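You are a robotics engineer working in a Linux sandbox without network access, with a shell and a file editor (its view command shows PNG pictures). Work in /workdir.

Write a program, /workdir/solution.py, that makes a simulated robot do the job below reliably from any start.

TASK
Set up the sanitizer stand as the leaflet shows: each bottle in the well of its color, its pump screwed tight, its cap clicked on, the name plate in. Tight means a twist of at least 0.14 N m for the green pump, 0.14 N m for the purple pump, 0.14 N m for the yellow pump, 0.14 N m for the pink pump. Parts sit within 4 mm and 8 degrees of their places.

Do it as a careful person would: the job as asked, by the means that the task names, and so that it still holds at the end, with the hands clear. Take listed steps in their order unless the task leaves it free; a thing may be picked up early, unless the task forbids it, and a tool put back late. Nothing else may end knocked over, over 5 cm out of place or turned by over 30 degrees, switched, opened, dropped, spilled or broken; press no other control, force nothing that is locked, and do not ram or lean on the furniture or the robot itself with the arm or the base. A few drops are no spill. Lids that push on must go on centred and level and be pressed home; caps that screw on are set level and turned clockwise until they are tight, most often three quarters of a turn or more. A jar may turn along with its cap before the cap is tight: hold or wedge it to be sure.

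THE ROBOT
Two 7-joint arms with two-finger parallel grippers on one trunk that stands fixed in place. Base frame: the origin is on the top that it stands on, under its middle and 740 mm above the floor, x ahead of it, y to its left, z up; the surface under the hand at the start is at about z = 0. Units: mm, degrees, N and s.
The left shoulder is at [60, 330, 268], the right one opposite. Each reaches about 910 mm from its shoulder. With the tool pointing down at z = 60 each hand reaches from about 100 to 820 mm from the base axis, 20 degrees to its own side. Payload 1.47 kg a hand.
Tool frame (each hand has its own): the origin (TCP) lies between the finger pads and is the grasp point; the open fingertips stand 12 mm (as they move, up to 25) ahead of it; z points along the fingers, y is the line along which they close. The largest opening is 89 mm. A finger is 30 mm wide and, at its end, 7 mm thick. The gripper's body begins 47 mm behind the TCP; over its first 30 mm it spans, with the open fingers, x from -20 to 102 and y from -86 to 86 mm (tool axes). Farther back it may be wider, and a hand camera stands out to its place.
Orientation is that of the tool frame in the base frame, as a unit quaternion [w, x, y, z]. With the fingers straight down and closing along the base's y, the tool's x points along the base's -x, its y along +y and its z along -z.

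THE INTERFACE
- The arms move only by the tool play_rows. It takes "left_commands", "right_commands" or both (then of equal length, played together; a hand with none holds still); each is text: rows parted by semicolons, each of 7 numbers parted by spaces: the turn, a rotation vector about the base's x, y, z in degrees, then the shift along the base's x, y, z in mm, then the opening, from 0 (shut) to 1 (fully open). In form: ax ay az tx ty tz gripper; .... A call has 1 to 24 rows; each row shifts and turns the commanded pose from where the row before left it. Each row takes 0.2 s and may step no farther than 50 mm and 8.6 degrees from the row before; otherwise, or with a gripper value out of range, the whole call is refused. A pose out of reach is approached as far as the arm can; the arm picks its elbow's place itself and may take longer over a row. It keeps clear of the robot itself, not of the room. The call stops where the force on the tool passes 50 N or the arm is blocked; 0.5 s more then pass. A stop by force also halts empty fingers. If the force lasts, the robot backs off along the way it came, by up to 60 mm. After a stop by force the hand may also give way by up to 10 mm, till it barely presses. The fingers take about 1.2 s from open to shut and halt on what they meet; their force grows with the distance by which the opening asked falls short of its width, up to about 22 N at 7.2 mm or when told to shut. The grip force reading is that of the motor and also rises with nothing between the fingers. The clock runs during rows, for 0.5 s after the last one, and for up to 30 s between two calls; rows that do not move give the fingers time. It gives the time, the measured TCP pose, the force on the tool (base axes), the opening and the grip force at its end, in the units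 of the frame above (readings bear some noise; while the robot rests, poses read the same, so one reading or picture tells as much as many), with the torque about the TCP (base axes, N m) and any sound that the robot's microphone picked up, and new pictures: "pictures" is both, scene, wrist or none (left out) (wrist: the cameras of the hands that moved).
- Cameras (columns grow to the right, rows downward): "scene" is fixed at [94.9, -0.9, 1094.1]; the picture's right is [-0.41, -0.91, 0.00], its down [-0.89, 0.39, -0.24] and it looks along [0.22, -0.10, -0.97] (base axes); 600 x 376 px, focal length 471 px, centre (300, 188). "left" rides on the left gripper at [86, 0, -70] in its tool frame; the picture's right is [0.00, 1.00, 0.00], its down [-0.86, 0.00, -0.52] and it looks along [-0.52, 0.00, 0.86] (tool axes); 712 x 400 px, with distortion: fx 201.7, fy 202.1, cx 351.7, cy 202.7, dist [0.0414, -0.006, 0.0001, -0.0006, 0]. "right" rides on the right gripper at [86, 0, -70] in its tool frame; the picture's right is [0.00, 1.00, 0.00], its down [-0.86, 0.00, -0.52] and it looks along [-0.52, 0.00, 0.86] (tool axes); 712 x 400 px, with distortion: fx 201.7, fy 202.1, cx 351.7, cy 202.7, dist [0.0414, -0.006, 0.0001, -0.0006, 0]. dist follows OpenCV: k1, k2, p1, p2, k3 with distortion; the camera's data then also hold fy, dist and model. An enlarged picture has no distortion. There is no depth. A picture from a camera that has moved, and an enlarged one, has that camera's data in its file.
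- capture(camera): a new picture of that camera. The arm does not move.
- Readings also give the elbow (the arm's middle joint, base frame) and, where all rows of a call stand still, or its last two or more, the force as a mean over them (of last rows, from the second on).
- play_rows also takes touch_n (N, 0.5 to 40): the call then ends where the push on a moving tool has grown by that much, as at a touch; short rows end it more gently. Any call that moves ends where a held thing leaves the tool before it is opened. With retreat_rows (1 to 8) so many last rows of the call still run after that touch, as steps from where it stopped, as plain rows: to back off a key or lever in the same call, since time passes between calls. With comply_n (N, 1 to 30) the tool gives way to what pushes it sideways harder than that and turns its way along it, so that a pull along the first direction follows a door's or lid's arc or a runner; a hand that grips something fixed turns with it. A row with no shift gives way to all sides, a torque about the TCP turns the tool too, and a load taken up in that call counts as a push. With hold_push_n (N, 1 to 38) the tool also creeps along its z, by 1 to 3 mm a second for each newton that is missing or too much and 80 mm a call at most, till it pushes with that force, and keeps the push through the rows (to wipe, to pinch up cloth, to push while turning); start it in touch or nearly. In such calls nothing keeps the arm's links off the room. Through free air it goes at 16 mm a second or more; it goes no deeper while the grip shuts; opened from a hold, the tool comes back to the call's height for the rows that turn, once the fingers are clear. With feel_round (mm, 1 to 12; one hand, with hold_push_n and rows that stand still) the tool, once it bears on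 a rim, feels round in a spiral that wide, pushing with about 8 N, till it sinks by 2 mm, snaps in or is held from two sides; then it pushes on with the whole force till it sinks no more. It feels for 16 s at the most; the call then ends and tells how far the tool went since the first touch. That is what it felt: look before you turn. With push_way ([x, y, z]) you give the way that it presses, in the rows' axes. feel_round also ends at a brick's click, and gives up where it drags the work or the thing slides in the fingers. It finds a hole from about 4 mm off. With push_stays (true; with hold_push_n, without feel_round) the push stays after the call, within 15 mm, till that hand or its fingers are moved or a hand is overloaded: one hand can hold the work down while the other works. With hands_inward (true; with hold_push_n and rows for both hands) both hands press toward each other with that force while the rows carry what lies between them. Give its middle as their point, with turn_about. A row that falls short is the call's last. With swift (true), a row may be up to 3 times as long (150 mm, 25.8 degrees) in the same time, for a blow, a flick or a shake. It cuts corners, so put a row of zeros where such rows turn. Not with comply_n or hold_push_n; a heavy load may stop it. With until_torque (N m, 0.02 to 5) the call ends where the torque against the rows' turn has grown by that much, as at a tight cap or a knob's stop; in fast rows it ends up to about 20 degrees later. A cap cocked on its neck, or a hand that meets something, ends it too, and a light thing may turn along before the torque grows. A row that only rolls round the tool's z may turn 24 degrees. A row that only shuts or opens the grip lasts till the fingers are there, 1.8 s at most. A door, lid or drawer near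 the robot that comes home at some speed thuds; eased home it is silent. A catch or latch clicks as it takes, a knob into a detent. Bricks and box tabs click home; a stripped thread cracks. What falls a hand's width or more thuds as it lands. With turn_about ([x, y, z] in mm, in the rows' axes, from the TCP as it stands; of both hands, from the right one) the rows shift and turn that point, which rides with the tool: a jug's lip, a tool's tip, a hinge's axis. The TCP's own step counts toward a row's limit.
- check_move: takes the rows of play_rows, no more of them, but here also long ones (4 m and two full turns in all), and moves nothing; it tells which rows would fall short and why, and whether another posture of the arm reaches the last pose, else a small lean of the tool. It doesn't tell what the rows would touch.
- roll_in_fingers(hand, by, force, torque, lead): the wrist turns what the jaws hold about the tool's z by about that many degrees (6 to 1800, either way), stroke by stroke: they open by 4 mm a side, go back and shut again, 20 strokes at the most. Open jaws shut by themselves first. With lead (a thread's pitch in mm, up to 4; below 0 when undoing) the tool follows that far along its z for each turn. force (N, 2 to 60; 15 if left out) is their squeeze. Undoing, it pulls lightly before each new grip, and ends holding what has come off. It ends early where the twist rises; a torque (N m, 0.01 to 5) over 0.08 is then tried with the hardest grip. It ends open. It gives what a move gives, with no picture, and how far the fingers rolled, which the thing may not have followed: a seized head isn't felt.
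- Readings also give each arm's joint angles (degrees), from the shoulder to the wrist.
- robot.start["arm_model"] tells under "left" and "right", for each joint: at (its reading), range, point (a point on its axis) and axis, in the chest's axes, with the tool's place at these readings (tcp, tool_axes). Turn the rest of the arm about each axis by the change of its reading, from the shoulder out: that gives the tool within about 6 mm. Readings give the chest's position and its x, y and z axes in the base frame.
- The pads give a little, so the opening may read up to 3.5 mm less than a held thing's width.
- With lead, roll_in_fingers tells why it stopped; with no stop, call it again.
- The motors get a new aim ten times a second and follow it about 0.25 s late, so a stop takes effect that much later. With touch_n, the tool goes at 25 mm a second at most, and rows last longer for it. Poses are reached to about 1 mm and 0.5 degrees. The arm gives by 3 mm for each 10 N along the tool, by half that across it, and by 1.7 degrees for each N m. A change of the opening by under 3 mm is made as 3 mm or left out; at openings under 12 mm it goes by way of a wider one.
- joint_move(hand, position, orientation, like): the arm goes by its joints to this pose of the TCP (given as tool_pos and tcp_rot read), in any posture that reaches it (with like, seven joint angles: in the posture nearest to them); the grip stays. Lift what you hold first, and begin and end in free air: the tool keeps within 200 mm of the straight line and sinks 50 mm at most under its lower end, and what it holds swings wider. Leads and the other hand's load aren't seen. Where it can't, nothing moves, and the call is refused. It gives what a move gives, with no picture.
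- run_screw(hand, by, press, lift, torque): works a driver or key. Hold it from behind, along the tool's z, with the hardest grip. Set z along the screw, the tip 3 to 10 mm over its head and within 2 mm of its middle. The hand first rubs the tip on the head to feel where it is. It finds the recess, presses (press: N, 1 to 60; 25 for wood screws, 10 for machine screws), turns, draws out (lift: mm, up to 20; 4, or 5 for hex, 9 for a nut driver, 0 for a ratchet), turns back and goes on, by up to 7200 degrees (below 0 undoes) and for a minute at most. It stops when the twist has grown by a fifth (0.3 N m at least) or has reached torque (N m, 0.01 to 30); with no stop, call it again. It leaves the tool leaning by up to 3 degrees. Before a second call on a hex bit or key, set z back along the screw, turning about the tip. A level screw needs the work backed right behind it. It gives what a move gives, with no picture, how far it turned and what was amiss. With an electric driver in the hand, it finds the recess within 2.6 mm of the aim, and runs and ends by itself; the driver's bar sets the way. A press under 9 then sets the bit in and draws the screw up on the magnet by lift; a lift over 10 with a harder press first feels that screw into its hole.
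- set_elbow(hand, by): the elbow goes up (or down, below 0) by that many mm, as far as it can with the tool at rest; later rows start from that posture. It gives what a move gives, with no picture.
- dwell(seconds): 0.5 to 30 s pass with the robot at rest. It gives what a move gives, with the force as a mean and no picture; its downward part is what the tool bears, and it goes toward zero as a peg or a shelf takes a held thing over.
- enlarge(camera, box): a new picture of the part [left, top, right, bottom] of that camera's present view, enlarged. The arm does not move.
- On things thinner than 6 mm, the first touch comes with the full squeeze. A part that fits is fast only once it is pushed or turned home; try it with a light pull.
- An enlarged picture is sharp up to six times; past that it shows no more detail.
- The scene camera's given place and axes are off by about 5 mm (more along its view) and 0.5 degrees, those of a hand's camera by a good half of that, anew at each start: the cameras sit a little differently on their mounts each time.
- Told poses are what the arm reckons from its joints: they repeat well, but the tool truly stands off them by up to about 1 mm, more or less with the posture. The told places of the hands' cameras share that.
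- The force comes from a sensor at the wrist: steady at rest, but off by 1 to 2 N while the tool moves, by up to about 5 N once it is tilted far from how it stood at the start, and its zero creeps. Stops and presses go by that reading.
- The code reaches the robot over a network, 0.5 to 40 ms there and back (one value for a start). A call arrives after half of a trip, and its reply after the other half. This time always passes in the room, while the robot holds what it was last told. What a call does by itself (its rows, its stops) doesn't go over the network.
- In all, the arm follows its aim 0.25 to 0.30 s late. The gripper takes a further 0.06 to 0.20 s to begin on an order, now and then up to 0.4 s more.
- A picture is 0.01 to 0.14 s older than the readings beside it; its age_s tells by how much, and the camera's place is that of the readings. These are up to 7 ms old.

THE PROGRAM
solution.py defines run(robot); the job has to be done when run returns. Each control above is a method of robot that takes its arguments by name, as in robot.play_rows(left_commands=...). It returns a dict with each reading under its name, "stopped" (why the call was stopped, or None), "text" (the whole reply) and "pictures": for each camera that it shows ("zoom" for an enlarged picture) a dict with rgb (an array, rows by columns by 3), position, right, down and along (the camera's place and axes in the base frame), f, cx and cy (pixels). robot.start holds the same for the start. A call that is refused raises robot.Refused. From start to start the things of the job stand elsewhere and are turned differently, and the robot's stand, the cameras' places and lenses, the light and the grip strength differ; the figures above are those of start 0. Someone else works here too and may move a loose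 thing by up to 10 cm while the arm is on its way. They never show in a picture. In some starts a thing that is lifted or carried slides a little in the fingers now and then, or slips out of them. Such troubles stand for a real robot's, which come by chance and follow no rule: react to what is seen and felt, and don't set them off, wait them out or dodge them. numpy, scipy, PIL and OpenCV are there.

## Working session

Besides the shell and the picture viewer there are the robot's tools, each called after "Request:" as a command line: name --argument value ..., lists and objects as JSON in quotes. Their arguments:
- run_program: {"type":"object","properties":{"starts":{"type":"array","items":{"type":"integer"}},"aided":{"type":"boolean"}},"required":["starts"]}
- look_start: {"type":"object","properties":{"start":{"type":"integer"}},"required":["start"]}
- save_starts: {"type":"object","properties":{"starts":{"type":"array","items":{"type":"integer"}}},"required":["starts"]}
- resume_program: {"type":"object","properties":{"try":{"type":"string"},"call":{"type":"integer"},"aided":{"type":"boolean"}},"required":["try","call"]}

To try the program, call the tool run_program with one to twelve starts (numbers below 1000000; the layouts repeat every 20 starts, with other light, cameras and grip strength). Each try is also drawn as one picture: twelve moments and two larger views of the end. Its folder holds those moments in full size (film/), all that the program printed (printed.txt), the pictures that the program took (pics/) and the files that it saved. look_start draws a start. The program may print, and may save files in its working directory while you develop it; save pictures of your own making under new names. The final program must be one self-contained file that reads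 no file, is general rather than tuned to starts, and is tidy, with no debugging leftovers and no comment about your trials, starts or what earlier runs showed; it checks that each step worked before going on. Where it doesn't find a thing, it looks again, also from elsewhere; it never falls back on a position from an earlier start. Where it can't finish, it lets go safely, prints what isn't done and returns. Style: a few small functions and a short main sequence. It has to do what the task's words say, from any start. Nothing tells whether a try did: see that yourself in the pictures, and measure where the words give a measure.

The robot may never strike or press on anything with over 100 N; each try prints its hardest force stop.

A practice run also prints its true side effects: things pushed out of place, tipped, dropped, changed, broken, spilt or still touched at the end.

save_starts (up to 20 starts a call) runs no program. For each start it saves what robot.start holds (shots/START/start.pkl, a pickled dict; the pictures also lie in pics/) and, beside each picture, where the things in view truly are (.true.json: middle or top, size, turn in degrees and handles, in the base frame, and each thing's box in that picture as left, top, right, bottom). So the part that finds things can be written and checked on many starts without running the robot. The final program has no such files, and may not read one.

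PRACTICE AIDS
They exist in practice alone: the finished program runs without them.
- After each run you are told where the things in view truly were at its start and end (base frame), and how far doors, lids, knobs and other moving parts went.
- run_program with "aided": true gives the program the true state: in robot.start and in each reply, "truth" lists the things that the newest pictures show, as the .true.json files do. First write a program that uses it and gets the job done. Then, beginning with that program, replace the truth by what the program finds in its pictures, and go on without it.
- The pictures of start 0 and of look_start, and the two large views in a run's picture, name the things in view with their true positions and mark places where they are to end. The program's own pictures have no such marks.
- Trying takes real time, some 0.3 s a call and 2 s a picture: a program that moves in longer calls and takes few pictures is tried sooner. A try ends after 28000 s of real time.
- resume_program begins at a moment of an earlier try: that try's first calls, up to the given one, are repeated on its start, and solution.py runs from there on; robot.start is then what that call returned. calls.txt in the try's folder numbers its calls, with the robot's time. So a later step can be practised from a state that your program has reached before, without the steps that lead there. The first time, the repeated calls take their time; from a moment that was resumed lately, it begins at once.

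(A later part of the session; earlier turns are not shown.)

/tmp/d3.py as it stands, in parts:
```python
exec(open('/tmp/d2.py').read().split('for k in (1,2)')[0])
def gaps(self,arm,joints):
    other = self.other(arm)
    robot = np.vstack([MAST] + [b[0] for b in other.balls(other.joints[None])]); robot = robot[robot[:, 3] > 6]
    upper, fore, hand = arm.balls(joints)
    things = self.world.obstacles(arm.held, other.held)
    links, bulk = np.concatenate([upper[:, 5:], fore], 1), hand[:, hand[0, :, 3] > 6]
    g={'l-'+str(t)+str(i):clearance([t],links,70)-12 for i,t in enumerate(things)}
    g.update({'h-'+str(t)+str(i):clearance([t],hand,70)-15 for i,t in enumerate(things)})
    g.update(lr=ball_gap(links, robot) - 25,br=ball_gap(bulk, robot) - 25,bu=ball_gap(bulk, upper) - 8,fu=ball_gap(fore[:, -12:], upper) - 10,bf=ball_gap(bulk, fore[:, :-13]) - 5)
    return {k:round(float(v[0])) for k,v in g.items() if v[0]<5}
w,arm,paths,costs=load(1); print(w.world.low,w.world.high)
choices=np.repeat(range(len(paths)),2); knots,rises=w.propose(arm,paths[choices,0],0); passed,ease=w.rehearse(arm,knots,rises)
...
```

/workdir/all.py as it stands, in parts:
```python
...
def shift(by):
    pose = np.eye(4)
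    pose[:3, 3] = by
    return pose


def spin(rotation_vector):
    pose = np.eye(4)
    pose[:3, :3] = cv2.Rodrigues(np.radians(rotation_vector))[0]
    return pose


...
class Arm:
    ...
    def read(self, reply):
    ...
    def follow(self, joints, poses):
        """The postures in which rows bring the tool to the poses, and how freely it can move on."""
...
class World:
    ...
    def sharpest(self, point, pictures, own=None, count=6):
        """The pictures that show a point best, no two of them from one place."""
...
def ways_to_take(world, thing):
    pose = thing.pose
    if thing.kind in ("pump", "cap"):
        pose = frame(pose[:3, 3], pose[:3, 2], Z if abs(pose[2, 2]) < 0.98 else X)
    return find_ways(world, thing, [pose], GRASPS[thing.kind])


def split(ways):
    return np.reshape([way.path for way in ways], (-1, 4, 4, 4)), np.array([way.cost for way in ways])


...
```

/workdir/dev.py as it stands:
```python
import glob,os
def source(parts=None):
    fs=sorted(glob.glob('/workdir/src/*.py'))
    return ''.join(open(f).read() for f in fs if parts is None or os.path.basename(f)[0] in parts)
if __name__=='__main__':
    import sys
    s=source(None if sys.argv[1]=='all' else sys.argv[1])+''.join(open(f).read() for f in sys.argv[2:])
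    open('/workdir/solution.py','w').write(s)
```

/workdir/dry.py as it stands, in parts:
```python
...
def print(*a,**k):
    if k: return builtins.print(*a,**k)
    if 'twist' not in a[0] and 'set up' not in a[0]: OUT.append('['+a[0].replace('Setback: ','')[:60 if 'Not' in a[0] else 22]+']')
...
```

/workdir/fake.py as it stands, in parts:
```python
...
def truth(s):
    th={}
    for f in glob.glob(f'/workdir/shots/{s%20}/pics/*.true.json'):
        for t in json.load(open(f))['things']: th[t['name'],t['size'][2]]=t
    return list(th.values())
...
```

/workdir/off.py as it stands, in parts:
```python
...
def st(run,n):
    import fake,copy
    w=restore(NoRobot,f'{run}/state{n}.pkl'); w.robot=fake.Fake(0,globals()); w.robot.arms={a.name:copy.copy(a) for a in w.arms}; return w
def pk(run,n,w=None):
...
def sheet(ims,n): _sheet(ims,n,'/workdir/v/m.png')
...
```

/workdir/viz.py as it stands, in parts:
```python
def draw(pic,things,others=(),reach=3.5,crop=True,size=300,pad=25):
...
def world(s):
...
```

Request:
run_program --starts '[6,7,10,11,12,15,18,0,2,3]' --aided true

```text
start 6: the program ran to its end; ended at 946 s after 559 calls; force stops 0; side effects: none; picture: runs/027_start6/film.png
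truly, at the start (base frame, mm): sanitizer stand middle [341.0, 9.0, 21.0], turned -88.0 degrees; aloe bottle middle [349.0, 215.0, 57.0], turned -143.0 degrees; lavender bottle middle [492.0, 229.0, 57.0], turned -97.0 degrees; lemon bottle middle [102.0, 167.0, 53.0], turned -174.0 degrees; rose bottle middle [460.0, 322.0, 57.0], turned 104.0 degrees; name plate middle [253.0, 300.0, 26.0], turned -90.0 degrees; green pump middle [514.0, -129.0, 16.0], turned 19.0 degrees; green dust cap middle [481.0, -333.0, 22.0], turned 73.0 degrees; purple pump middle [484.0, -414.0, 18.0], turned -170.0 degrees; purple dust cap middle [137.0, -191.0, 18.0], turned -103.0 degrees; yellow pump middle [268.0, -349.0, 18.0], turned -75.0 degrees; yellow dust cap middle [214.0, -32.0, 18.0], turned 67.0 degrees; pink pump middle [310.0, -532.0, 15.0], turned -113.0 degrees; pink dust cap middle [248.0, -535.0, 18.0], turned 110.0 degrees; sanitizer leaflet middle [633.0, -5.0, 133.0], turned -90.0 degrees; parts tray middle [363.0, -310.0, 44.0], turned -90.0 degrees
truly, at the end (base frame, mm): sanitizer stand middle [341.0, 9.0, 21.0], turned -88.0 degrees; aloe bottle middle [350.0, 106.0, 69.0], turned -180.0 degrees; lavender bottle middle [352.0, 41.0, 69.0], turned -91.0 degrees; lemon bottle middle [354.0, -23.0, 69.0], turned 179.0 degrees; rose bottle middle [356.0, -87.0, 69.0], turned -1.0 degrees; name plate middle [303.0, 7.0, 36.0], turned -88.0 degrees; green pump middle [350.0, 106.0, 94.0], turned 12.0 degrees; green dust cap middle [350.0, 106.0, 145.0], turned 136.0 degrees; purple pump middle [352.0, 41.0, 94.0], turned -130.0 degrees; purple dust cap middle [352.0, 41.0, 145.0], turned -146.0 degrees; yellow pump middle [354.0, -23.0, 94.0], turned 96.0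 degrees; yellow dust cap middle [354.0, -23.0, 145.0], turned 54.0 degrees; pink pump middle [356.0, -87.0, 94.0], turned -162.0 degrees; pink dust cap middle [356.0, -87.0, 145.0], turned 66.0 degrees; parts tray middle [363.0, -310.0, 44.0], turned -90.0 degrees
The purple pump holds a twist of 0.24 N m.
The yellow pump holds a twist of 0.23 N m.
The pink pump holds a twist of 0.23 N m.
The green pump holds a twist of 0.24 N m.
The stand is set up.

start 7: the program ran to its end; ended at 861 s after 544 calls; force stops 0; side effects: none; picture: runs/027_start7/film.png
truly, at the start (base frame, mm): sanitizer stand middle [321.0, -19.0, 21.0], turned -98.0 degrees; aloe bottle middle [456.0, 238.0, 57.0], turned 17.0 degrees; lavender bottle middle [287.0, 345.0, 57.0], turned -161.0 degrees; lemon bottle middle [453.0, 103.0, 53.0], turned 9.0 degrees; name plate middle [231.0, 310.0, 26.0], turned -87.0 degrees; green pump middle [425.0, -210.0, 19.0], turned -147.0 degrees; green dust cap middle [210.0, -251.0, 22.0], turned -143.0 degrees; purple pump middle [188.0, 78.0, 24.0], turned 39.0 degrees; purple dust cap middle [460.0, -355.0, 22.0], turned 139.0 degrees; yellow pump middle [226.0, -437.0, 20.0], turned 138.0 degrees; yellow dust cap middle [419.0, -266.0, 22.0], turned 8.0 degrees; pink pump middle [473.0, 6.0, 24.0], turned 31.0 degrees; pink dust cap middle [290.0, -383.0, 22.0], turned -174.0 degrees; parts tray middle [331.0, -337.0, 44.0], turned -87.0 degrees; sanitizer leaflet middle [633.0, -5.0, 133.0], turned -90.0 degrees; parts tray middle [341.0, 315.0, 8.0], turned -87.0 degrees
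truly, at the end (base frame, mm): sanitizer stand middle [321.0, -19.0, 21.0], turned -98.0 degrees; aloe bottle middle [347.0, 74.0, 69.0], turned -11.0 degrees; lavender bottle middle [337.0, 11.0, 69.0], turned 80.0 degrees; lemon bottle middle [327.0, -53.0, 69.0], turned -10.0 degrees; rose bottle middle [318.0, -116.0, 69.0], turned -100.0 degrees; name plate middle [283.0, -14.0, 36.0], turned -98.0 degrees; green pump middle [347.0, 74.0, 94.0], turned 8.0 degrees; green dust cap middle [347.0, 74.0, 145.0], turned 163.0 degrees; purple pump middle [337.0, 11.0, 94.0], turned -15.0 degrees; purple dust cap middle [337.0, 11.0, 145.0], turned 175.0 degrees; yellow pump middle [327.0, -53.0, 94.0], turned 148.0 degrees; yellow dust cap middle [327.0, -53.0, 145.0], turned 31.0 degrees; pink pump middle [318.0, -116.0, 94.0], turned 23.0 degrees; pink dust cap middle [318.0, -116.0, 145.0], turned -106.0 degrees; parts tray middle [331.0, -337.0, 44.0], turned -87.0 degrees
Setback: the green pump does not go in.
The green pump holds a twist of 0.23 N m.
The purple pump holds a twist of 0.23 N m.
The yellow pump holds a twist of 0.24 N m.
The pink pump holds a twist of 0.23 N m.
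The stand is set up.

start 10: the program ran to its end; ended at 1014 s after 591 calls; force stops 0; side effects: none; picture: runs/027_start10/film.png
truly, at the start (base frame, mm): sanitizer stand middle [338.0, 95.0, 21.0], turned -90.0 degrees; aloe bottle middle [459.0, 409.0, 57.0], turned 91.0 degrees; lavender bottle middle [391.0, 312.0, 57.0], turned 17.0 degrees; lemon bottle middle [307.0, 309.0, 57.0], turned 0.0 degrees; rose bottle middle [160.0, 232.0, 53.0], turned 5.0 degrees; name plate middle [232.0, 413.0, 26.0], turned -91.0 degrees; green pump middle [248.0, -45.0, 15.0], turned 81.0 degrees; green dust cap middle [473.0, -9.0, 18.0], turned -75.0 degrees; purple pump middle [449.0, 19.0, 24.0], turned 167.0 degrees; purple dust cap middle [458.0, -311.0, 22.0], turned 51.0 degrees; yellow pump middle [345.0, -251.0, 18.0], turned -137.0 degrees; yellow dust cap middle [224.0, 59.0, 18.0], turned 109.0 degrees; pink pump middle [449.0, -103.0, 18.0], turned -12.0 degrees; pink dust cap middle [92.0, -65.0, 18.0], turned 13.0 degrees; sanitizer leaflet middle [633.0, 95.0, 133.0], turned -90.0 degrees; parts tray middle [363.0, -210.0, 44.0], turned -90.0 degrees
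truly, at the end (base frame, mm): sanitizer stand middle [338.0, 95.0, 21.0], turned -90.0 degrees; aloe bottle middle [350.0, 191.0, 69.0], turned 88.0 degrees; lavender bottle middle [349.0, 127.0, 69.0], turned -92.0 degrees; lemon bottle middle [349.0, 63.0, 69.0], turned -91.0 degrees; rose bottle middle [350.0, -1.0, 69.0], turned 0.0 degrees; name plate middle [300.0, 95.0, 36.0], turned 90.0 degrees; green pump middle [350.0, 191.0, 94.0], turned -50.0 degrees; green dust cap middle [350.0, 191.0, 145.0], turned -58.0 degrees; purple pump middle [349.0, 127.0, 94.0], turned 2.0 degrees; purple dust cap middle [349.0, 127.0, 145.0], turned 156.0 degrees; yellow pump middle [349.0, 63.0, 94.0], turned -114.0 degrees; yellow dust cap middle [349.0, 63.0, 145.0], turned 124.0 degrees; pink pump middle [350.0, -1.0, 94.0], turned -97.0 degrees; pink dust cap middle [350.0, -1.0, 145.0], turned -35.0 degrees; parts tray middle [363.0, -210.0, 44.0], turned -90.0 degrees; parts tray middle [342.0, 410.0, 8.0], turned -91.0 degrees
The yellow pump holds a twist of 0.25 N m.
The pink pump holds a twist of 0.24 N m.
The green pump holds a twist of 0.23 N m.
The purple pump holds a twist of 0.25 N m.
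Setback: the fingers did not get the green cap.
The stand is set up.

start 11: the program ran to its end; ended at 912 s after 549 calls; force stops 0; side effects: none; picture: runs/027_start11/film.png
truly, at the start (base frame, mm): sanitizer stand middle [288.0, -55.0, 21.0], turned -90.0 degrees; aloe bottle middle [427.0, -88.0, 53.0], turned 120.0 degrees; lavender bottle middle [248.0, 255.0, 57.0], turned -40.0 degrees; lemon bottle middle [110.0, 238.0, 53.0], turned 8.0 degrees; rose bottle middle [409.0, 38.0, 53.0], turned -146.0 degrees; name plate middle [184.0, 250.0, 26.0], turned -86.0 degrees; green pump middle [383.0, -114.0, 24.0], turned 12.0 degrees; green dust cap middle [215.0, -362.0, 22.0], turned 80.0 degrees; purple pump middle [238.0, -444.0, 18.0], turned 8.0 degrees; purple dust cap middle [478.0, -557.0, 18.0], turned 93.0 degrees; yellow pump middle [228.0, -301.0, 20.0], turned -100.0 degrees; yellow dust cap middle [187.0, 32.0, 18.0], turned -155.0 degrees; pink pump middle [422.0, -440.0, 18.0], turned -169.0 degrees; pink dust cap middle [454.0, -161.0, 18.0], turned 92.0 degrees; sanitizer leaflet middle [583.0, -55.0, 133.0], turned -90.0 degrees; parts tray middle [313.0, -360.0, 44.0], turned -90.0 degrees
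truly, at the end (base frame, mm): sanitizer stand middle [288.0, -55.0, 21.0], turned -90.0 degrees; aloe bottle middle [300.0, 41.0, 69.0], turned 178.0 degrees; lavender bottle middle [299.0, -23.0, 69.0], turned -93.0 degrees; lemon bottle middle [299.0, -87.0, 69.0], turned -3.0 degrees; rose bottle middle [299.0, -151.0, 69.0], turned 178.0 degrees; name plate middle [247.0, -54.0, 36.0], turned 90.0 degrees; green pump middle [300.0, 41.0, 94.0], turned 132.0 degrees; green dust cap middle [300.0, 41.0, 145.0], turned 50.0 degrees; purple pump middle [299.0, -23.0, 94.0], turned -83.0 degrees; purple dust cap middle [299.0, -23.0, 145.0], turned 78.0 degrees; yellow pump middle [299.0, -87.0, 94.0], turned 144.0 degrees; yellow dust cap middle [299.0, -87.0, 145.0], turned 130.0 degrees; pink pump middle [299.0, -151.0, 94.0], turned -128.0 degrees; pink dust cap middle [299.0, -151.0, 145.0], turned 123.0 degrees; parts tray middle [313.0, -360.0, 44.0], turned -90.0 degrees
The green pump holds a twist of 0.24 N m.
The purple pump holds a twist of 0.23 N m.
The yellow pump holds a twist of 0.23 N m.
The pink pump holds a twist of 0.23 N m.
The stand is set up.

start 12: the program ran to its end; ended at 1018 s after 633 calls; force stops 0; side effects: none; picture: runs/027_start12/film.png
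truly, at the start (base frame, mm): sanitizer stand middle [310.0, 107.0, 21.0], turned -93.0 degrees; aloe bottle middle [140.0, 98.0, 53.0], turned 143.0 degrees; lavender bottle middle [197.0, 220.0, 53.0], turned 163.0 degrees; lemon bottle middle [414.0, 478.0, 57.0], turned 131.0 degrees; rose bottle middle [257.0, 531.0, 57.0], turned 3.0 degrees; name plate middle [178.0, 429.0, 26.0], turned -94.0 degrees; green pump middle [211.0, -206.0, 18.0], turned -172.0 degrees; green dust cap middle [104.0, -19.0, 18.0], turned -33.0 degrees; purple pump middle [458.0, 9.0, 16.0], turned 166.0 degrees; purple dust cap middle [408.0, -229.0, 22.0], turned -161.0 degrees; yellow pump middle [444.0, -329.0, 18.0], turned -162.0 degrees; yellow dust cap middle [406.0, 38.0, 18.0], turned -171.0 degrees; pink pump middle [321.0, -134.0, 18.0], turned 44.0 degrees; pink dust cap middle [104.0, -111.0, 18.0], turned -99.0 degrees; sanitizer leaflet middle [583.0, 95.0, 133.0], turned -90.0 degrees; parts tray middle [313.0, -210.0, 44.0], turned -90.0 degrees
truly, at the end (base frame, mm): sanitizer stand middle [310.0, 107.0, 21.0], turned -93.0 degrees; aloe bottle middle [326.0, 202.0, 69.0], turned 175.0 degrees; lavender bottle middle [323.0, 138.0, 69.0], turned 175.0 degrees; lemon bottle middle [319.0, 74.0, 69.0], turned -5.0 degrees; rose bottle middle [315.0, 10.0, 69.0], turned -5.0 degrees; name plate middle [269.0, 109.0, 36.0], turned 87.0 degrees; green pump middle [326.0, 202.0, 94.0], turned -146.0 degrees; green dust cap middle [326.0, 202.0, 145.0], turned 9.0 degrees; purple pump middle [323.0, 138.0, 94.0], turned 140.0 degrees; purple dust cap middle [323.0, 138.0, 145.0], turned -148.0 degrees; yellow pump middle [319.0, 74.0, 94.0], turned -143.0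 degrees; yellow dust cap middle [319.0, 74.0, 145.0], turned -159.0 degrees; pink pump middle [315.0, 10.0, 94.0], turned -109.0 degrees; pink dust cap middle [315.0, 10.0, 145.0], turned -87.0 degrees; parts tray middle [314.0, -210.0, 44.0], turned -90.0 degrees; parts tray middle [288.0, 422.0, 8.0], turned -94.0 degrees
The green pump holds a twist of 0.24 N m.
The purple pump holds a twist of 0.24 N m.
Setback: stopped in row 1 (right hand): the held thing left the tool; the commanded pose is now the measured one.
The yellow pump holds a twist of 0.25 N m.
Setback: the fingers did not get the pink pump.
The pink pump holds a twist of 0.25 N m.
The stand is set up.

start 15: the program ran to its end; ended at 1272 s after 660 calls; force stops 0; side effects: none; picture: runs/027_start15/film.png
truly, at the start (base frame, mm): sanitizer stand middle [314.0, 107.0, 21.0], turned -91.0 degrees; aloe bottle middle [148.0, 434.0, 53.0], turned 155.0 degrees; lavender bottle middle [494.0, 418.0, 57.0], turned 9.0 degrees; lemon bottle middle [467.0, 344.0, 57.0], turned -99.0 degrees; rose bottle middle [328.0, 394.0, 57.0], turned 127.0 degrees; name plate middle [253.0, 400.0, 26.0], turned -90.0 degrees; green pump middle [230.0, -285.0, 38.0], turned -95.0 degrees; green dust cap middle [438.0, -437.0, 18.0], turned 148.0 degrees; purple pump middle [229.0, 10.0, 15.0], turned 155.0 degrees; purple dust cap middle [480.0, -132.0, 22.0], turned 5.0 degrees; yellow pump middle [500.0, -43.0, 15.0], turned 12.0 degrees; yellow dust cap middle [258.0, -96.0, 22.0], turned -30.0 degrees; pink pump middle [349.0, -244.0, 18.0], turned 139.0 degrees; pink dust cap middle [250.0, -295.0, 22.0], turned -24.0 degrees; parts tray middle [363.0, -210.0, 44.0], turned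 -90.0 degrees; sanitizer leaflet middle [633.0, 95.0, 133.0], turned -90.0 degrees
truly, at the end (base frame, mm): sanitizer stand middle [314.0, 107.0, 21.0], turned -91.0 degrees; aloe bottle middle [327.0, 202.0, 69.0], turned 86.0 degrees; lavender bottle middle [326.0, 139.0, 69.0], turned -4.0 degrees; lemon bottle middle [325.0, 74.0, 69.0], turned -94.0 degrees; rose bottle middle [322.0, 10.0, 69.0], turned 88.0 degrees; name plate middle [276.0, 108.0, 36.0], turned 89.0 degrees; green pump middle [327.0, 202.0, 94.0], turned -48.0 degrees; green dust cap middle [327.0, 202.0, 145.0], turned -108.0 degrees; purple pump middle [326.0, 139.0, 94.0], turned -103.0 degrees; purple dust cap middle [326.0, 139.0, 145.0], turned -139.0 degrees; yellow pump middle [325.0, 74.0, 94.0], turned 76.0 degrees; yellow dust cap middle [325.0, 74.0, 145.0], turned 108.0 degrees; pink pump middle [349.0, -244.0, 18.0], turned 139.0 degrees; pink dust cap middle [380.0, 581.0, 18.0], turned -135.0 degrees; parts tray middle [363.0, -210.0, 44.0], turned -90.0 degrees; parts tray middle [363.0, 400.0, 8.0], turned -90.0 degrees
The purple pump holds a twist of 0.23 N m.
The yellow pump holds a twist of 0.23 N m.
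The green pump holds a twist of 0.24 N m.
Not done: pink pump, pink cap

start 18: the program ran to its end; ended at 1006 s after 612 calls; force stops 0; side effects: none; picture: runs/027_start18/film.png
truly, at the start (base frame, mm): sanitizer stand middle [329.0, -8.0, 21.0], turned -92.0 degrees; aloe bottle middle [447.0, 363.0, 57.0], turned -56.0 degrees; lavender bottle middle [186.0, 98.0, 53.0], turned 102.0 degrees; lemon bottle middle [344.0, 371.0, 57.0], turned -25.0 degrees; rose bottle middle [182.0, 6.0, 53.0], turned 83.0 degrees; name plate middle [228.0, 327.0, 26.0], turned -99.0 degrees; green pump middle [501.0, -318.0, 18.0], turned -97.0 degrees; green dust cap middle [437.0, 33.0, 18.0], turned -137.0 degrees; purple pump middle [393.0, -160.0, 15.0], turned 83.0 degrees; purple dust cap middle [236.0, -298.0, 22.0], turned -84.0 degrees; yellow pump middle [289.0, -242.0, 18.0], turned 8.0 degrees; yellow dust cap middle [170.0, -122.0, 18.0], turned -29.0 degrees; pink pump middle [234.0, -240.0, 20.0], turned -18.0 degrees; pink dust cap middle [321.0, -322.0, 22.0], turned 56.0 degrees; parts tray middle [363.0, -310.0, 44.0], turned -90.0 degrees; sanitizer leaflet middle [633.0, -5.0, 133.0], turned -90.0 degrees
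truly, at the end (base frame, mm): sanitizer stand middle [329.0, -8.0, 21.0], turned -92.0 degrees; aloe bottle middle [344.0, 87.0, 69.0], turned -95.0 degrees; lavender bottle middle [341.0, 23.0, 69.0], turned 85.0 degrees; lemon bottle middle [339.0, -41.0, 69.0], turned -95.0 degrees; rose bottle middle [336.0, -105.0, 69.0], turned 85.0 degrees; name plate middle [288.0, -6.0, 36.0], turned 88.0 degrees; green pump middle [344.0, 87.0, 94.0], turned -129.0 degrees; green dust cap middle [344.0, 87.0, 145.0], turned -138.0 degrees; purple pump middle [341.0, 23.0, 94.0], turned 28.0 degrees; purple dust cap middle [341.0, 23.0, 145.0], turned -28.0 degrees; yellow pump middle [339.0, -41.0, 94.0], turned -42.0 degrees; yellow dust cap middle [339.0, -41.0, 145.0], turned -46.0 degrees; pink pump middle [336.0, -105.0, 94.0], turned 32.0 degrees; pink dust cap middle [336.0, -105.0, 145.0], turned 143.0 degrees; parts tray middle [363.0, -310.0, 44.0], turned -90.0 degrees
The green pump holds a twist of 0.24 N m.
The yellow pump holds a twist of 0.23 N m.
The pink pump holds a twist of 0.25 N m.
The purple pump holds a twist of 0.25 N m.
Setback: the fingers did not get the green cap.
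The stand is set up.

start 0: the program ran to its end; ended at 1043 s after 633 calls; force stops 0; side effects: none; picture: runs/027_start0/film.png
truly, at the start (base frame, mm): sanitizer stand middle [322.0, -69.0, 21.0], turned -86.0 degrees; aloe bottle middle [375.0, 178.0, 57.0], turned -114.0 degrees; lavender bottle middle [461.0, 26.0, 53.0], turned -136.0 degrees; lemon bottle middle [399.0, 261.0, 57.0], turned -147.0 degrees; rose bottle middle [150.0, -152.0, 53.0], turned -12.0 degrees; name plate middle [233.0, 290.0, 26.0], turned -99.0 degrees; green pump middle [466.0, -271.0, 20.0], turned -127.0 degrees; green dust cap middle [311.0, -548.0, 18.0], turned 122.0 degrees; purple pump middle [441.0, -195.0, 15.0], turned 99.0 degrees; purple dust cap middle [473.0, -427.0, 22.0], turned -74.0 degrees; yellow pump middle [331.0, -314.0, 49.0], turned -45.0 degrees; yellow dust cap middle [203.0, -40.0, 18.0], turned 34.0 degrees; pink pump middle [472.0, -239.0, 20.0], turned -100.0 degrees; pink dust cap middle [495.0, -333.0, 22.0], turned -112.0 degrees; sanitizer leaflet middle [635.0, -78.0, 133.0], turned -90.0 degrees; parts tray middle [363.0, -360.0, 44.0], turned -90.0 degrees
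truly, at the end (base frame, mm): sanitizer stand middle [322.0, -69.0, 21.0], turned -86.0 degrees; aloe bottle middle [325.0, 27.0, 69.0], turned -176.0 degrees; lavender bottle middle [331.0, -36.0, 69.0], turned -177.0 degrees; lemon bottle middle [335.0, -100.0, 69.0], turned -178.0 degrees; rose bottle middle [341.0, -164.0, 69.0], turned 5.0 degrees; name plate middle [283.0, -72.0, 36.0], turned 95.0 degrees; green pump middle [325.0, 27.0, 94.0], turned 54.0 degrees; green dust cap middle [325.0, 27.0, 145.0], turned -99.0 degrees; purple pump middle [331.0, -36.0, 94.0], turned 80.0 degrees; purple dust cap middle [331.0, -36.0, 145.0], turned -10.0 degrees; yellow pump middle [335.0, -100.0, 94.0], turned -118.0 degrees; yellow dust cap middle [335.0, -100.0, 145.0], turned 17.0 degrees; pink pump middle [341.0, -164.0, 94.0], turned 16.0 degrees; pink dust cap middle [341.0, -164.0, 145.0], turned -88.0 degrees; parts tray middle [363.0, -360.0, 44.0], turned -90.0 degrees
The yellow pump holds a twist of 0.22 N m.
The pink pump holds a twist of 0.24 N m.
The green pump holds a twist of 0.23 N m.
The purple pump holds a twist of 0.22 N m.
The stand is set up.

start 2: the program ran to its end; ended at 1056 s after 628 calls; force stops 0; side effects: none; picture: runs/027_start2/film.png
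truly, at the start (base frame, mm): sanitizer stand middle [315.0, 112.0, 21.0], turned -89.0 degrees; aloe bottle middle [444.0, 119.0, 53.0], turned 171.0 degrees; lavender bottle middle [290.0, 504.0, 57.0], turned -149.0 degrees; lemon bottle middle [440.0, 426.0, 57.0], turned 68.0 degrees; rose bottle middle [154.0, 263.0, 53.0], turned 69.0 degrees; name plate middle [226.0, 417.0, 26.0], turned -92.0 degrees; green pump middle [437.0, -103.0, 18.0], turned 106.0 degrees; green dust cap middle [322.0, -424.0, 18.0], turned -117.0 degrees; purple pump middle [449.0, -192.0, 18.0], turned 45.0 degrees; purple dust cap middle [133.0, -134.0, 18.0], turned -91.0 degrees; yellow pump middle [453.0, -303.0, 18.0], turned -140.0 degrees; yellow dust cap middle [126.0, -235.0, 18.0], turned 24.0 degrees; pink pump middle [400.0, 1.0, 26.0], turned -80.0 degrees; pink dust cap middle [486.0, 2.0, 18.0], turned -6.0 degrees; parts tray middle [363.0, -210.0, 44.0], turned -90.0 degrees; parts tray middle [336.0, 413.0, 8.0], turned -92.0 degrees
truly, at the end (base frame, mm): sanitizer stand middle [315.0, 112.0, 21.0], turned -89.0 degrees; aloe bottle middle [325.0, 209.0, 69.0], turned 179.0 degrees; lavender bottle middle [325.0, 144.0, 69.0], turned 179.0 degrees; lemon bottle middle [326.0, 80.0, 69.0], turned 88.0 degrees; rose bottle middle [326.0, 17.0, 69.0], turned -2.0 degrees; name plate middle [274.0, 113.0, 36.0], turned 91.0 degrees; green pump middle [325.0, 209.0, 94.0], turned -132.0 degrees; green dust cap middle [325.0, 209.0, 145.0], turned -71.0 degrees; purple pump middle [325.0, 144.0, 94.0], turned -115.0 degrees; purple dust cap middle [325.0, 144.0, 145.0], turned 164.0 degrees; yellow pump middle [326.0, 80.0, 94.0], turned -62.0 degrees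; yellow dust cap middle [326.0, 80.0, 145.0], turned 114.0 degrees; pink pump middle [326.0, 17.0, 94.0], turned -63.0 degrees; pink dust cap middle [326.0, 17.0, 145.0], turned -24.0 degrees; parts tray middle [363.0, -210.0, 44.0], turned -90.0 degrees; parts tray middle [336.0, 413.0, 8.0], turned -92.0 degrees
Setback: the fingers did not get the pink bottle.
The green pump holds a twist of 0.24 N m.
The purple pump holds a twist of 0.24 N m.
The pink pump holds a twist of 0.24 N m.
The yellow pump holds a twist of 0.24 N m.
Setback: the fingers did not get the pink cap.
The stand is set up.

start 3: the program ran to its end; ended at 1014 s after 590 calls; force stops 0; side effects: none; picture: runs/027_start3/film.png
truly, at the start (base frame, mm): sanitizer stand middle [313.0, 50.0, 21.0], turned -91.0 degrees; aloe bottle middle [453.0, 147.0, 53.0], turned -179.0 degrees; lavender bottle middle [292.0, 264.0, 57.0], turned 39.0 degrees; lemon bottle middle [425.0, 422.0, 57.0], turned -61.0 degrees; rose bottle middle [130.0, 31.0, 53.0], turned 6.0 degrees; name plate middle [229.0, 363.0, 26.0], turned -88.0 degrees; green pump middle [447.0, -250.0, 18.0], turned 172.0 degrees; green dust cap middle [202.0, -47.0, 18.0], turned 64.0 degrees; purple pump middle [284.0, -225.0, 18.0], turned 84.0 degrees; purple dust cap middle [508.0, -431.0, 18.0], turned -47.0 degrees; yellow pump middle [269.0, -342.0, 18.0], turned -55.0 degrees; yellow dust cap middle [493.0, 21.0, 18.0], turned 128.0 degrees; pink pump middle [336.0, -359.0, 18.0], turned 116.0 degrees; pink dust cap middle [444.0, -78.0, 18.0], turned 73.0 degrees; parts tray middle [363.0, -260.0, 44.0], turned -90.0 degrees; sanitizer leaflet middle [633.0, 45.0, 133.0], turned -90.0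 degrees
truly, at the end (base frame, mm): sanitizer stand middle [313.0, 50.0, 21.0], turned -91.0 degrees; aloe bottle middle [326.0, 147.0, 69.0], turned 177.0 degrees; lavender bottle middle [324.0, 82.0, 69.0], turned -93.0 degrees; lemon bottle middle [323.0, 18.0, 69.0], turned -94.0 degrees; rose bottle middle [321.0, -46.0, 69.0], turned -94.0 degrees; name plate middle [274.0, 51.0, 36.0], turned 88.0 degrees; green pump middle [326.0, 147.0, 94.0], turned -163.0 degrees; green dust cap middle [326.0, 147.0, 145.0], turned 108.0 degrees; purple pump middle [324.0, 82.0, 94.0], turned -104.0 degrees; purple dust cap middle [324.0, 82.0, 145.0], turned -121.0 degrees; yellow pump middle [323.0, 18.0, 94.0], turned -102.0 degrees; yellow dust cap middle [323.0, 18.0, 145.0], turned 171.0 degrees; pink pump middle [321.0, -46.0, 94.0], turned -82.0 degrees; pink dust cap middle [321.0, -46.0, 145.0], turned 133.0 degrees; parts tray middle [363.0, -260.0, 44.0], turned -90.0 degrees
The green pump holds a twist of 0.23 N m.
The purple pump holds a twist of 0.24 N m.
The yellow pump holds a twist of 0.25 N m.
Setback: the fingers did not get the pink pump.
The pink pump holds a twist of 0.25 N m.
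The stand is set up.
```

```bash
cd /workdir; for s in 10 12 18 2 3; do echo "== $s"; for n in $(grep "SETBACK take" runs/027_start$s/log.txt | cut -d' ' -f1); do awk -v a=$((n-9)) -v b=$n '$1+0>=a && $1+0<=b' runs/027_start$s/all.txt | sed 's/stopped in row [0-9]* ([a-z]* hand): //; s/  */ /g; s/ T \[[^]]*\]//' | cut -c1-130; ./G 027_start$s $((n-12)) $((n+12)) | grep -v "^[0-9]* \. " | head -8; done; done
```

```text
== 10
440 l play [473.2 -10.2 104.9] gap 42.1 F [-0.6 0.2 0.1] 
441 l play [473. -10.1 105.3] gap 42.1 F [-0.5 0.2 0.1] 
444 l play 6 [472.5 -9.3 56.4] gap 42.1 F [-0.3 0.4 0. ] 
445 l play 6 [472.6 -8.9 35.5] gap 42.1 F [-0.2 0.1 0. ] 
446 l play [471.8 -9.4 36. ] gap 29.9 F [-0.1 -0.1 0.4] 
447 l play [472.6 -8.9 55.4] gap 29.9 F [ 0. 0. -0.2] 
448 l play [472.2 -9.4 105.8] gap 0.0 F [-0.2 0.2 -0.2] the held thing left the tool; the commanded pose is now the 
439 fit check purple pump q 0.65 n 48 [0 0 0 -0.3 -0.2 -0.] at [349.2 127 117.] err [0.2 0 -0.5]
439 advance green cap [733s sim 748]
439 take green cap left cost 4.6 tilt 0 slant 0 [472.5 -9.2 105.9] [472.5 -9.2 35.9] [735s sim 748]
443 fit take green cap q 0.85 n 34 [0 0 0 -0.2 -0.3 -0.] at [472.3 -9.5 -0.] err [-0.7 -0.5 -0.]
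448  l play [472.2 -9.4 105.8] gap 0.0 F [-0.2 0.2 -0.2] the held thing left the tool 
448 SETBACK take the fingers did not get the green cap
448 find ('cap', 'green') [745s sim 762]
455 fit find green cap q 0.02 n 68 [0 0 0 0.2 0 0.1] at [472.5 -9.4 70.] err [2.5 -8.4 70.]
== 12
423 l play [376.6 501.6 102.7] gap 14.0 F [-0.6 0.2 0.7] 
424 l play [376.7 501.6 102.7] gap 42.0 F [-0.6 0.1 0.7] 
427 l play 6 [375.5 502.1 52.9] gap 42.0 F [-0.7 0. 0.5] 
428 l play 6 [375.8 501.1 32.7] gap 42.0 F [-0.7 -0.2 0.2] 
429 l play [375.7 501. 32.7] gap 0.0 F [-0.7 0.1 0.5] 
430 l play [375.7 501.3 32.9] gap 42.4 F [-0.8 -0.2 0.4] 
431 l play [375.3 501.3 53.6] gap 42.4 F [-0.8 -0.1 0.5] 
432 l play [375.8 501.4 103.5] gap 42.4 F [-0.7 -0.1 0.7] 
421 advance pink pump [674s sim 672]
421 take pink pump left cost 11.0 tilt 60 slant 30 [376.7 501.8 102.8] [376.7 501.8 32.8] [676s sim 672]
426 fit take pink pump q 0.92 n 97 [0.2 -0.2 0.3 -1 -0.4 0.3] at [371.3 494.9 19.4] err [-0.6 -0.8 -0.7] tilt 90
432 SETBACK take the fingers did not get the pink pump
432 find ('pump', 'pink') [688s sim 693]
438 fit find pink pump q 0.15 n 205 [-0.2 0.2 -0.4 -0.2 0.8 0.8] at [371.1 495.7 20.2] err [62.1 44.1 -7.8] tilt 106
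438 advance pink pump [696s sim 700]
438 take pink pump left cost 9.9 tilt 60 slant 47 [325.2 449.9 102.8] [325.2 449.9 32.8] [698s sim 700]
== 18
462 l play [437.9 32.1 106.1] gap 41.6 F [0.8 0.2 0.1] 
463 l play [437.6 32.3 105.7] gap 41.6 F [0.9 0.3 0.1] 
466 l play 6 [437. 32.7 55.9] gap 41.6 F [ 0.6 -0.2 0. ] 
467 l play 6 [436.9 32.4 36.1] gap 41.6 F [0.8 0. 0. ] 
468 l play [436.8 32.4 36.1] gap 0.0 F [0.8 0.1 0.1] 
469 l play [436.7 32.4 36.1] gap 41.2 F [0.9 0. 0. ] 
470 l play [437.6 32.7 55.6] gap 41.2 F [ 0.6 0.1 -0.1] 
471 l play [437.2 32.9 105.9] gap 41.2 F [ 0.6 -0.1 -0.1] 
461 fit check purple pump q 0.69 n 45 [0 0 0 -0.1 0.6 0.] at [341.3 23.2 117.] err [0.3 0.2 -0.5]
461 advance green cap [745s sim 759]
461 take green cap left cost 4.4 tilt 0 slant 0 [437.1 32.7 105.9] [437.1 32.7 35.9] [750s sim 759]
465 fit take green cap q 0.90 n 34 [0 0 0 0 -0.2 -0.] at [437.1 32.6 -0.] err [0.1 -0.4 -0.]
471 SETBACK take the fingers did not get the green cap
471 find ('cap', 'green') [760s sim 775]
477 fit find green cap q 0.00 n 68 [0 0 0 0 0 0.] at [437.1 32.6 -0.] err [-16.9 -68.4 -0.]
477 advance purple cap [768s sim 782]
== 2
125 l play [152.4 259.9 139.7] gap 42.4 F [ 0.1 0.7 -1. ] 
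126 l play [152.5 259.8 139.8] gap 54.5 F [ 0.1 0.6 -0.9] 
129 l play 6 [152.7 259.6 111.6] gap 54.5 F [ 0.2 0.6 -0.9] left hand out of reach, approached as far as the arm can: row 2 (row 2
130 l play 6 [152.6 259.6 111.6] gap 54.5 F [ 0.2 0.5 -0.9] left hand out of reach, approached as far as the arm can: row 1 (row 1
131 l play 6 [152.6 259.6 111.6] gap 54.5 F [ 0.2 0.6 -1. ] left hand out of reach, approached as far as the arm can: row 1 (row 1
132 l play [152.6 259.6 111.3] gap 36.4 F [ 0.3 0.6 -0.9] 
133 l play [152.6 259.6 111.3] gap 54.5 F [ 0.2 0.7 -0.9] 
134 l play [152.4 259.7 140.9] gap 54.5 F [ 0.1 0.5 -1. ] 
124 advance pink bottle [275s sim 206]
124 take pink bottle left cost 8.1 tilt 60 slant 60 [152.4 259.7 140.8] [152.4 259.7 70.8] [286s sim 206]
128 fit take pink bottle q 0.84 n 93 [0 0 0.4 0.1 -0.1 0.] at [154.2 264.1 0.] err [0.2 1.1 0.]
134 SETBACK take the fingers did not get the pink bottle
134 find ('bottle', 'pink') [297s sim 224]
140 fit find pink bottle q 0.94 n 248 [-0.1 0.1 -0.1 -0.1 -0.4 0.1] at [154 263.7 0.1] err [0.1 0.8 0.1]
140 advance pink bottle [306s sim 232]
140 take pink bottle left cost 5.8 tilt 40 slant 40 [157.4 262.4 142.3] [157.4 262.4 72.3] [308s sim 232]
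545 r play [484.1 1.9 104.9] gap 40.7 F [ 0.1 -0.4 -0.1] 
546 r play [484. 1.9 105.4] gap 40.7 F [-0.1 -0.4 -0.2] 
549 r play 6 [485.4 2.4 55.7] gap 40.7 F [ 0.1 -0.4 -0.1] 
550 r play 6 [485.7 2.6 35.9] gap 40.7 F [ 0. -0.3 0. ] 
551 r play [485.7 2.6 35.9] gap 0.0 F [ 0. -0.4 0. ] 
552 r play [485.6 2.6 35.9] gap 41.2 F [ 0. -0.3 0. ] 
553 r play [485.1 1.8 55.9] gap 41.2 F [ 0.2 -0.4 0.2] 
554 r play [484.5 3. 105.6] gap 41.2 F [ 0. -0.4 0. ] 
544 fit check yellow cap q 0.83 n 23 [0 0 0 0.4 -0.4 0.] at [326.5 79.3 126.5] err [0.5 -0.7 -0.5]
544 advance pink cap [929s sim 920]
544 take pink cap right cost 4.7 tilt 0 slant 0 [485.2 2.2 105.9] [485.2 2.2 35.9] [932s sim 920]
548 fit take pink cap q 0.91 n 34 [0 0 0 0 0 0.] at [485.3 2.2 -0.] err [-0.7 0.2 -0.]
554 SETBACK take the fingers did not get the pink cap
554 find ('cap', 'pink') [944s sim 938]
561 fit find pink cap q 0.00 n 68 [0 0 0 0 0 0.] at [485.3 2.2 -0.] err [1.3 -87.8 -0.]
561 advance pink cap [954s sim 947]
== 3
349 r play 6 [ 271.4 -407.6 79.7] gap 13.9 F [-0.2 0.1 -0.1] 
350 r play 6 [ 307.1 -389.7 79.2] gap 13.9 F [-0.4 0. -0.3] 
351 r play 6 [ 299.7 -382.1 39.1] gap 13.9 F [-0.1 0.1 -0.2] 
352 r play [ 299.7 -382.1 39.1] gap 0.0 F [-0.1 0.1 -0.1] 
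353 r play [ 299.7 -382.1 39.1] gap 13.9 F [-0.2 -0.1 -0.2] 
354 r play [ 307.3 -390. 78.9] gap 13.9 F [-0.6 0.5 -0.4] 
355 r play [ 271.2 -407.7 79.8] gap 13.9 F [-0.1 0.1 -0.2] 
356 r play [ 285.2 -429.3 177.1] gap 13.9 F [-0.3 -0.1 -0.3] 
344 advance pink pump [580s sim 572]
344 move_aside [587s sim 572]
344 take pink pump right cost 14.4 tilt 90 slant 15 [280.7 -430.9 174.7] [301 -380.9 39.5] [599s sim 572]
348 fit take pink pump q 0.78 n 81 [-0.8 1.6 0.5 -0.6 -0.2 -1.3] at [354.9 -350 22.1] err [-2.2 -1.2 4.] tilt 87
356 SETBACK take the fingers did not get the pink pump
356 find ('pump', 'pink') [615s sim 608]
362 fit find pink pump q 0.86 n 167 [-0.2 -3.5 -11.9 1.1 1.9 -2.4] at [356 -348.1 19.7] err [-0.8 -0.7 0.2] tilt 87
362 advance pink pump [622s sim 615]
```

```bash
cd /workdir && X="fit\| \. " ./G 027_start15 | tail -75 | cut -c1-130
```

```text
152 screw purple pump [335s sim 249]
198 advance yellow pump [396s sim 322]
198 take yellow pump left cost 9.2 tilt 75 slant 13 [494 -16.6 100.1] [494 -16.6 30.1] [399s sim 322]
208 insert left [408s sim 337]
218 screw yellow pump [423s sim 354]
262 advance pink pump [482s sim 424]
262 advance green pump [482s sim 424]
263 move_aside [491s sim 430]
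263 take green pump right cost 9.5 tilt 135 slant 30 [227.6 -247.3 109.] [218.6 -277.2 46.3] [497s sim 430]
272 put_aside right [509s sim 453]
281 advance pink pump [524s sim 470]
281 move_aside [526s sim 470]
283 take pink cap left cost -1.6 tilt 15 slant 15 [251.9 -291.5 109.4] [251.9 -291.5 39.4] [557s sim 491]
294 put_aside left [569s sim 512]
302 advance green pump [587s sim 532]
302 take green pump left cost 9.4 tilt 90 slant 0 [415.3 392.5 105.4] [415.3 392.5 35.4] [591s sim 532]
311 insert left [600s sim 548]
323 screw green pump [618s sim 569]
365 advance pink pump [681s sim 642]
365 move_aside [684s sim 642]
366 take purple cap right cost 0.4 tilt 30 slant 30 [485.9 -135 108.] [485.9 -135 38.] [705s sim 657]
376 put_aside right [715s sim 672]
386 advance pink pump [737s sim 694]
386 move_aside [739s sim 694]
386 take yellow cap right cost 7.5 tilt 15 slant 15 [258 -92.2 109.4] [258 -92.2 39.4] [753s sim 694]
396 put_aside right [768s sim 723]
403 advance pink pump [787s sim 740]
403 move_aside [789s sim 740]
403 take yellow cap right cost 4.6 tilt 15 slant 14 [243.5 -400.4 105.7] [243.5 -400.3 35.7] [810s sim 740]
414 put_aside right [829s sim 772]
421 advance pink pump [841s sim 785]
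421 move_aside [845s sim 785]
421 take yellow cap right cost 4.1 tilt 15 slant 15 [243.3 -400.8 105.] [243.3 -400.9 35.] [861s sim 785]
431 put_aside right [876s sim 810]
438 advance pink pump [888s sim 823]
438 move_aside [890s sim 823]
438 take yellow cap right cost 4.0 tilt 15 slant 15 [243.1 -401.3 104.4] [243.1 -401.3 34.4] [910s sim 823]
447 put_aside right [924s sim 848]
454 advance pink pump [936s sim 860]
454 move_aside [938s sim 860]
454 take yellow cap right cost 4.1 tilt 15 slant 15 [243.9 -401.6 104.] [243.9 -401.6 34.] [959s sim 860]
463 put_aside right [973s sim 887]
470 advance pink pump [984s sim 900]
470 move_aside [986s sim 900]
470 take yellow cap right cost 4.1 tilt 15 slant 15 [243.7 -401.3 104.] [243.7 -401.3 34.] [1003s sim 900]
479 put_aside right [1017s sim 926]
486 advance pink pump [1028s sim 939]
486 move_aside [1029s sim 939]
486 take yellow cap right cost 4.0 tilt 15 slant 15 [243.4 -400.7 104.4] [243.3 -401.1 34.4] [1043s sim 939]
495 put_aside right [1058s sim 965]
502 advance pink pump [1072s sim 978]
502 move_aside [1074s sim 978]
502 take yellow cap right cost 4.1 tilt 15 slant 15 [243.9 -401.3 104.2] [243.9 -401.2 34.2] [1088s sim 978]
511 put_aside right [1103s sim 1004]
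518 advance pink pump [1114s sim 1017]
518 move_aside [1116s sim 1017]
518 take yellow cap right cost 4.2 tilt 15 slant 15 [244.1 -401.5 104.] [244.1 -401.6 34.] [1130s sim 1017]
527 put_aside right [1144s sim 1043]
535 advance green cap [1156s sim 1057]
535 take green cap right cost 6.2 tilt 0 slant 0 [437.6 -437.3 105.9] [437.6 -437.3 35.9] [1160s sim 1057]
546 insert right [1171s sim 1075]
558 advance purple cap [1191s sim 1095]
559 take purple cap left cost 5.0 tilt 15 slant 15 [401.9 382.6 110.4] [401.8 382.7 40.4] [1198s sim 1100]
568 insert left [1208s sim 1115]
580 advance yellow cap [1225s sim 1132]
581 take yellow cap right cost 5.4 tilt 15 slant 15 [243 -399.2 104.] [243 -399.2 34.] [1233s sim 1136]
592 insert right [1246s sim 1158]
608 advance teal plate [1274s sim 1184]
609 take teal plate left cost 15.9 tilt 20 slant 20 [252.1 386.2 124.1] [252.1 386.2 54.1] [1280s sim 1189]
620 insert left [1297s sim 1208]
637 review [1340s sim 1236]
646 review [1351s sim 1249]
652 review [1360s sim 1257]
658 finish [1367s sim 1265]
660 END [1371.936015844345, 1272.2]
```

```bash
cd /workdir && grep -h "out of reach" runs/027_*/all.txt | cut -c1-60 | head; sed -n 125,133p runs/027_start2/calls.txt | cut -c1-400; ls runs/027_start15/state* | head -30 | tr '\n' ' ' | sed 's/runs.027_start15.//g'; cat > /tmp/d5.py <<'E'
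exec(open('/workdir/off.py').read())
w=st('027_start15',403); t=w.world.parts['pump','pink']; print(t.pose, w.world.trays[0].pose, w.world.low)
ways=ways_to_take(w.world,t); print(len(ways))
for x in ways[:10]: print('%.1f'%x.cost,x.grasp.width,x.grasp.tool[:3,3],x.path[:,:3,3].ravel(),x.path[0,:3,2])
fs=sorted(int(f.split('/p')[-1][:-4]) for f in glob.glob('/workdir/runs/027_start15/p[0-9]*.pkl'))
ps=[pk('027_start15',n) for n in fs if n<80]
ps=w.world.sharpest(t.middle,ps,t,4)
sheet([draw(p,[t],[]) for p in ps],2)
E
python3 /tmp/d5.py
```

```text
129 l play 6 [152.7 259.6 111.6] gap 54.5 F [ 0.2  0.6 -0.9]
130 l play 6 [152.6 259.6 111.6] gap 54.5 F [ 0.2  0.5 -0.9]
131 l play 6 [152.6 259.6 111.6] gap 54.5 F [ 0.2  0.6 -1. ]
125 214.9 s play_rows
126 216.2 s play_rows
127 216.2 s capture
128 216.3 s enlarge
129 218.1 s play_rows
130 218.9 s play_rows
131 219.6 s play_rows
132 221.7 s play_rows
133 223.3 s play_rows
state105.pkl state125.pkl state126.pkl state198.pkl state262.pkl state281.pkl state302.pkl state365.pkl state386.pkl state403.pkl state421.pkl state43.pkl state438.pkl state454.pkl state470.pkl state486.pkl state502.pkl state518.pkl state535.pkl state558.pkl state580.pkl state608.pkl state64.pkl state84.pkl [[   0.8    0.1    0.6  365.3]
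 [  -0.7    0.     0.8 -227.4]
 [   0.    -1.     0.1   16.6]
 [   0.     0.     0.     1. ]] [[   0.     1.    -0.   363. ]
 [  -1.     0.    -0.  -209.8]
 [  -0.     0.     1.    -0. ]
 [   0.     0.     0.     1. ]] [   0. -524.    0.]
0
```

View /workdir/v/m.png

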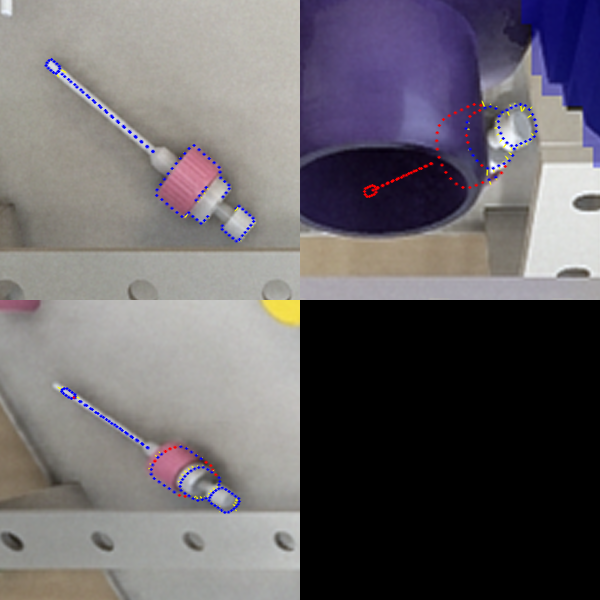

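```bash
cd /workdir && cat > /tmp/d5.py <<'E'
exec(open('/workdir/off.py').read())
exec('def gaps'+open('/tmp/d3.py').read().split('def gaps')[1].split('w,arm,paths')[0].replace('<5','<25'))
w=st('027_start2',124); p=pk('027_start2',128,w); a=w.arms[0]
q=a.joints[None]
for dz in (0,-28,-50,-70):
    P=shift(dz*Z)@a.pose; q,e=a.follow(q,P[None]); q,e=a.follow(q,P[None]); print(q,e,gaps(w,a,q))
print(a.pose)
import fake
# true pumps near bar in all layouts
for s in range(20):
    T=fake.truth(s); rack=[t for t in T if t['name']=='parts tray' and t['size'][2]>50][0]
    out=[]
    for t in T:
        if 'pump' in t['name'] or 'cap' in t['name']:
            c=np.array(t['centre'])-rack['centre']; R=spin(rack['yaw']*Z)[:3,:3]; c=c@R
            if abs(c[0])<150 and abs(c[1]-35)<75: out.append((t['name'].split()[-1],int(c[0]),int(c[1]-35),int(t['centre'][2]),int((t['yaw']-rack['yaw'])%360),t.get('tilt')))
    print(s,*out)
E
python3 /tmp/d5.py
```

```text
[[ 45.5 -21.8  43.2 161.9 -12.5  88.3 -25.1]] [12.1] {'h-pink bottle20': 6, 'bu': 19}
[[ 42.8 -14.3  45.3 162.6 -14.8  82.8 -19.4]] [11.4] {'h-pink bottle20': -7, 'bu': 22}
[[ 40.3  -7.2  46.6 162.6 -18.3  79.  -13.9]] [11.4] {'h-wall0': 15, 'h-pink bottle20': -10, 'lr': 21, 'bu': 19}
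[[ 38.2   0.2  46.7 162.  -23.   76.2  -7.9]] [12.] {'l-robot2': 22, 'h-wall0': -5, 'h-robot2': 21, 'h-pink bottle20': -10, 'lr': 18, 'bu': 21}
[[ -0.2  -0.9   0.3 152.5]
 [ -0.5   0.4   0.8 259.8]
 [ -0.9   0.   -0.5 139.8]
 [  0.    0.    0.    1. ]]
0 ('pump', -89, 68, 20, 323, 90) ('pump', -46, -67, 49, 45, 131) ('pump', -121, 74, 20, 350, 90)
1 ('pump', 125, -26, 17, 85, 92)
2 ('pump', -107, 39, 18, 196, 87) ('pump', -17, 51, 18, 135, 87) ('pump', 93, 55, 18, 310, 87)
3 ('pump', -9, 49, 18, 262, 87) ('pump', 99, -62, 18, 206, 87)Traceback (most recent call last):
  File "/tmp/d5.py", line 11, in <module>
    T=fake.truth(s); rack=[t for t in T if t['name']=='parts tray' and t['size'][2]>50][0]
                          ~~~~~~~~~~~~~~~~~~~~~~~~~~~~~~~~~~~~~~~~~~~~~~~~~~~~~~~~~~~~~^^^
IndexError: list index out of range
```

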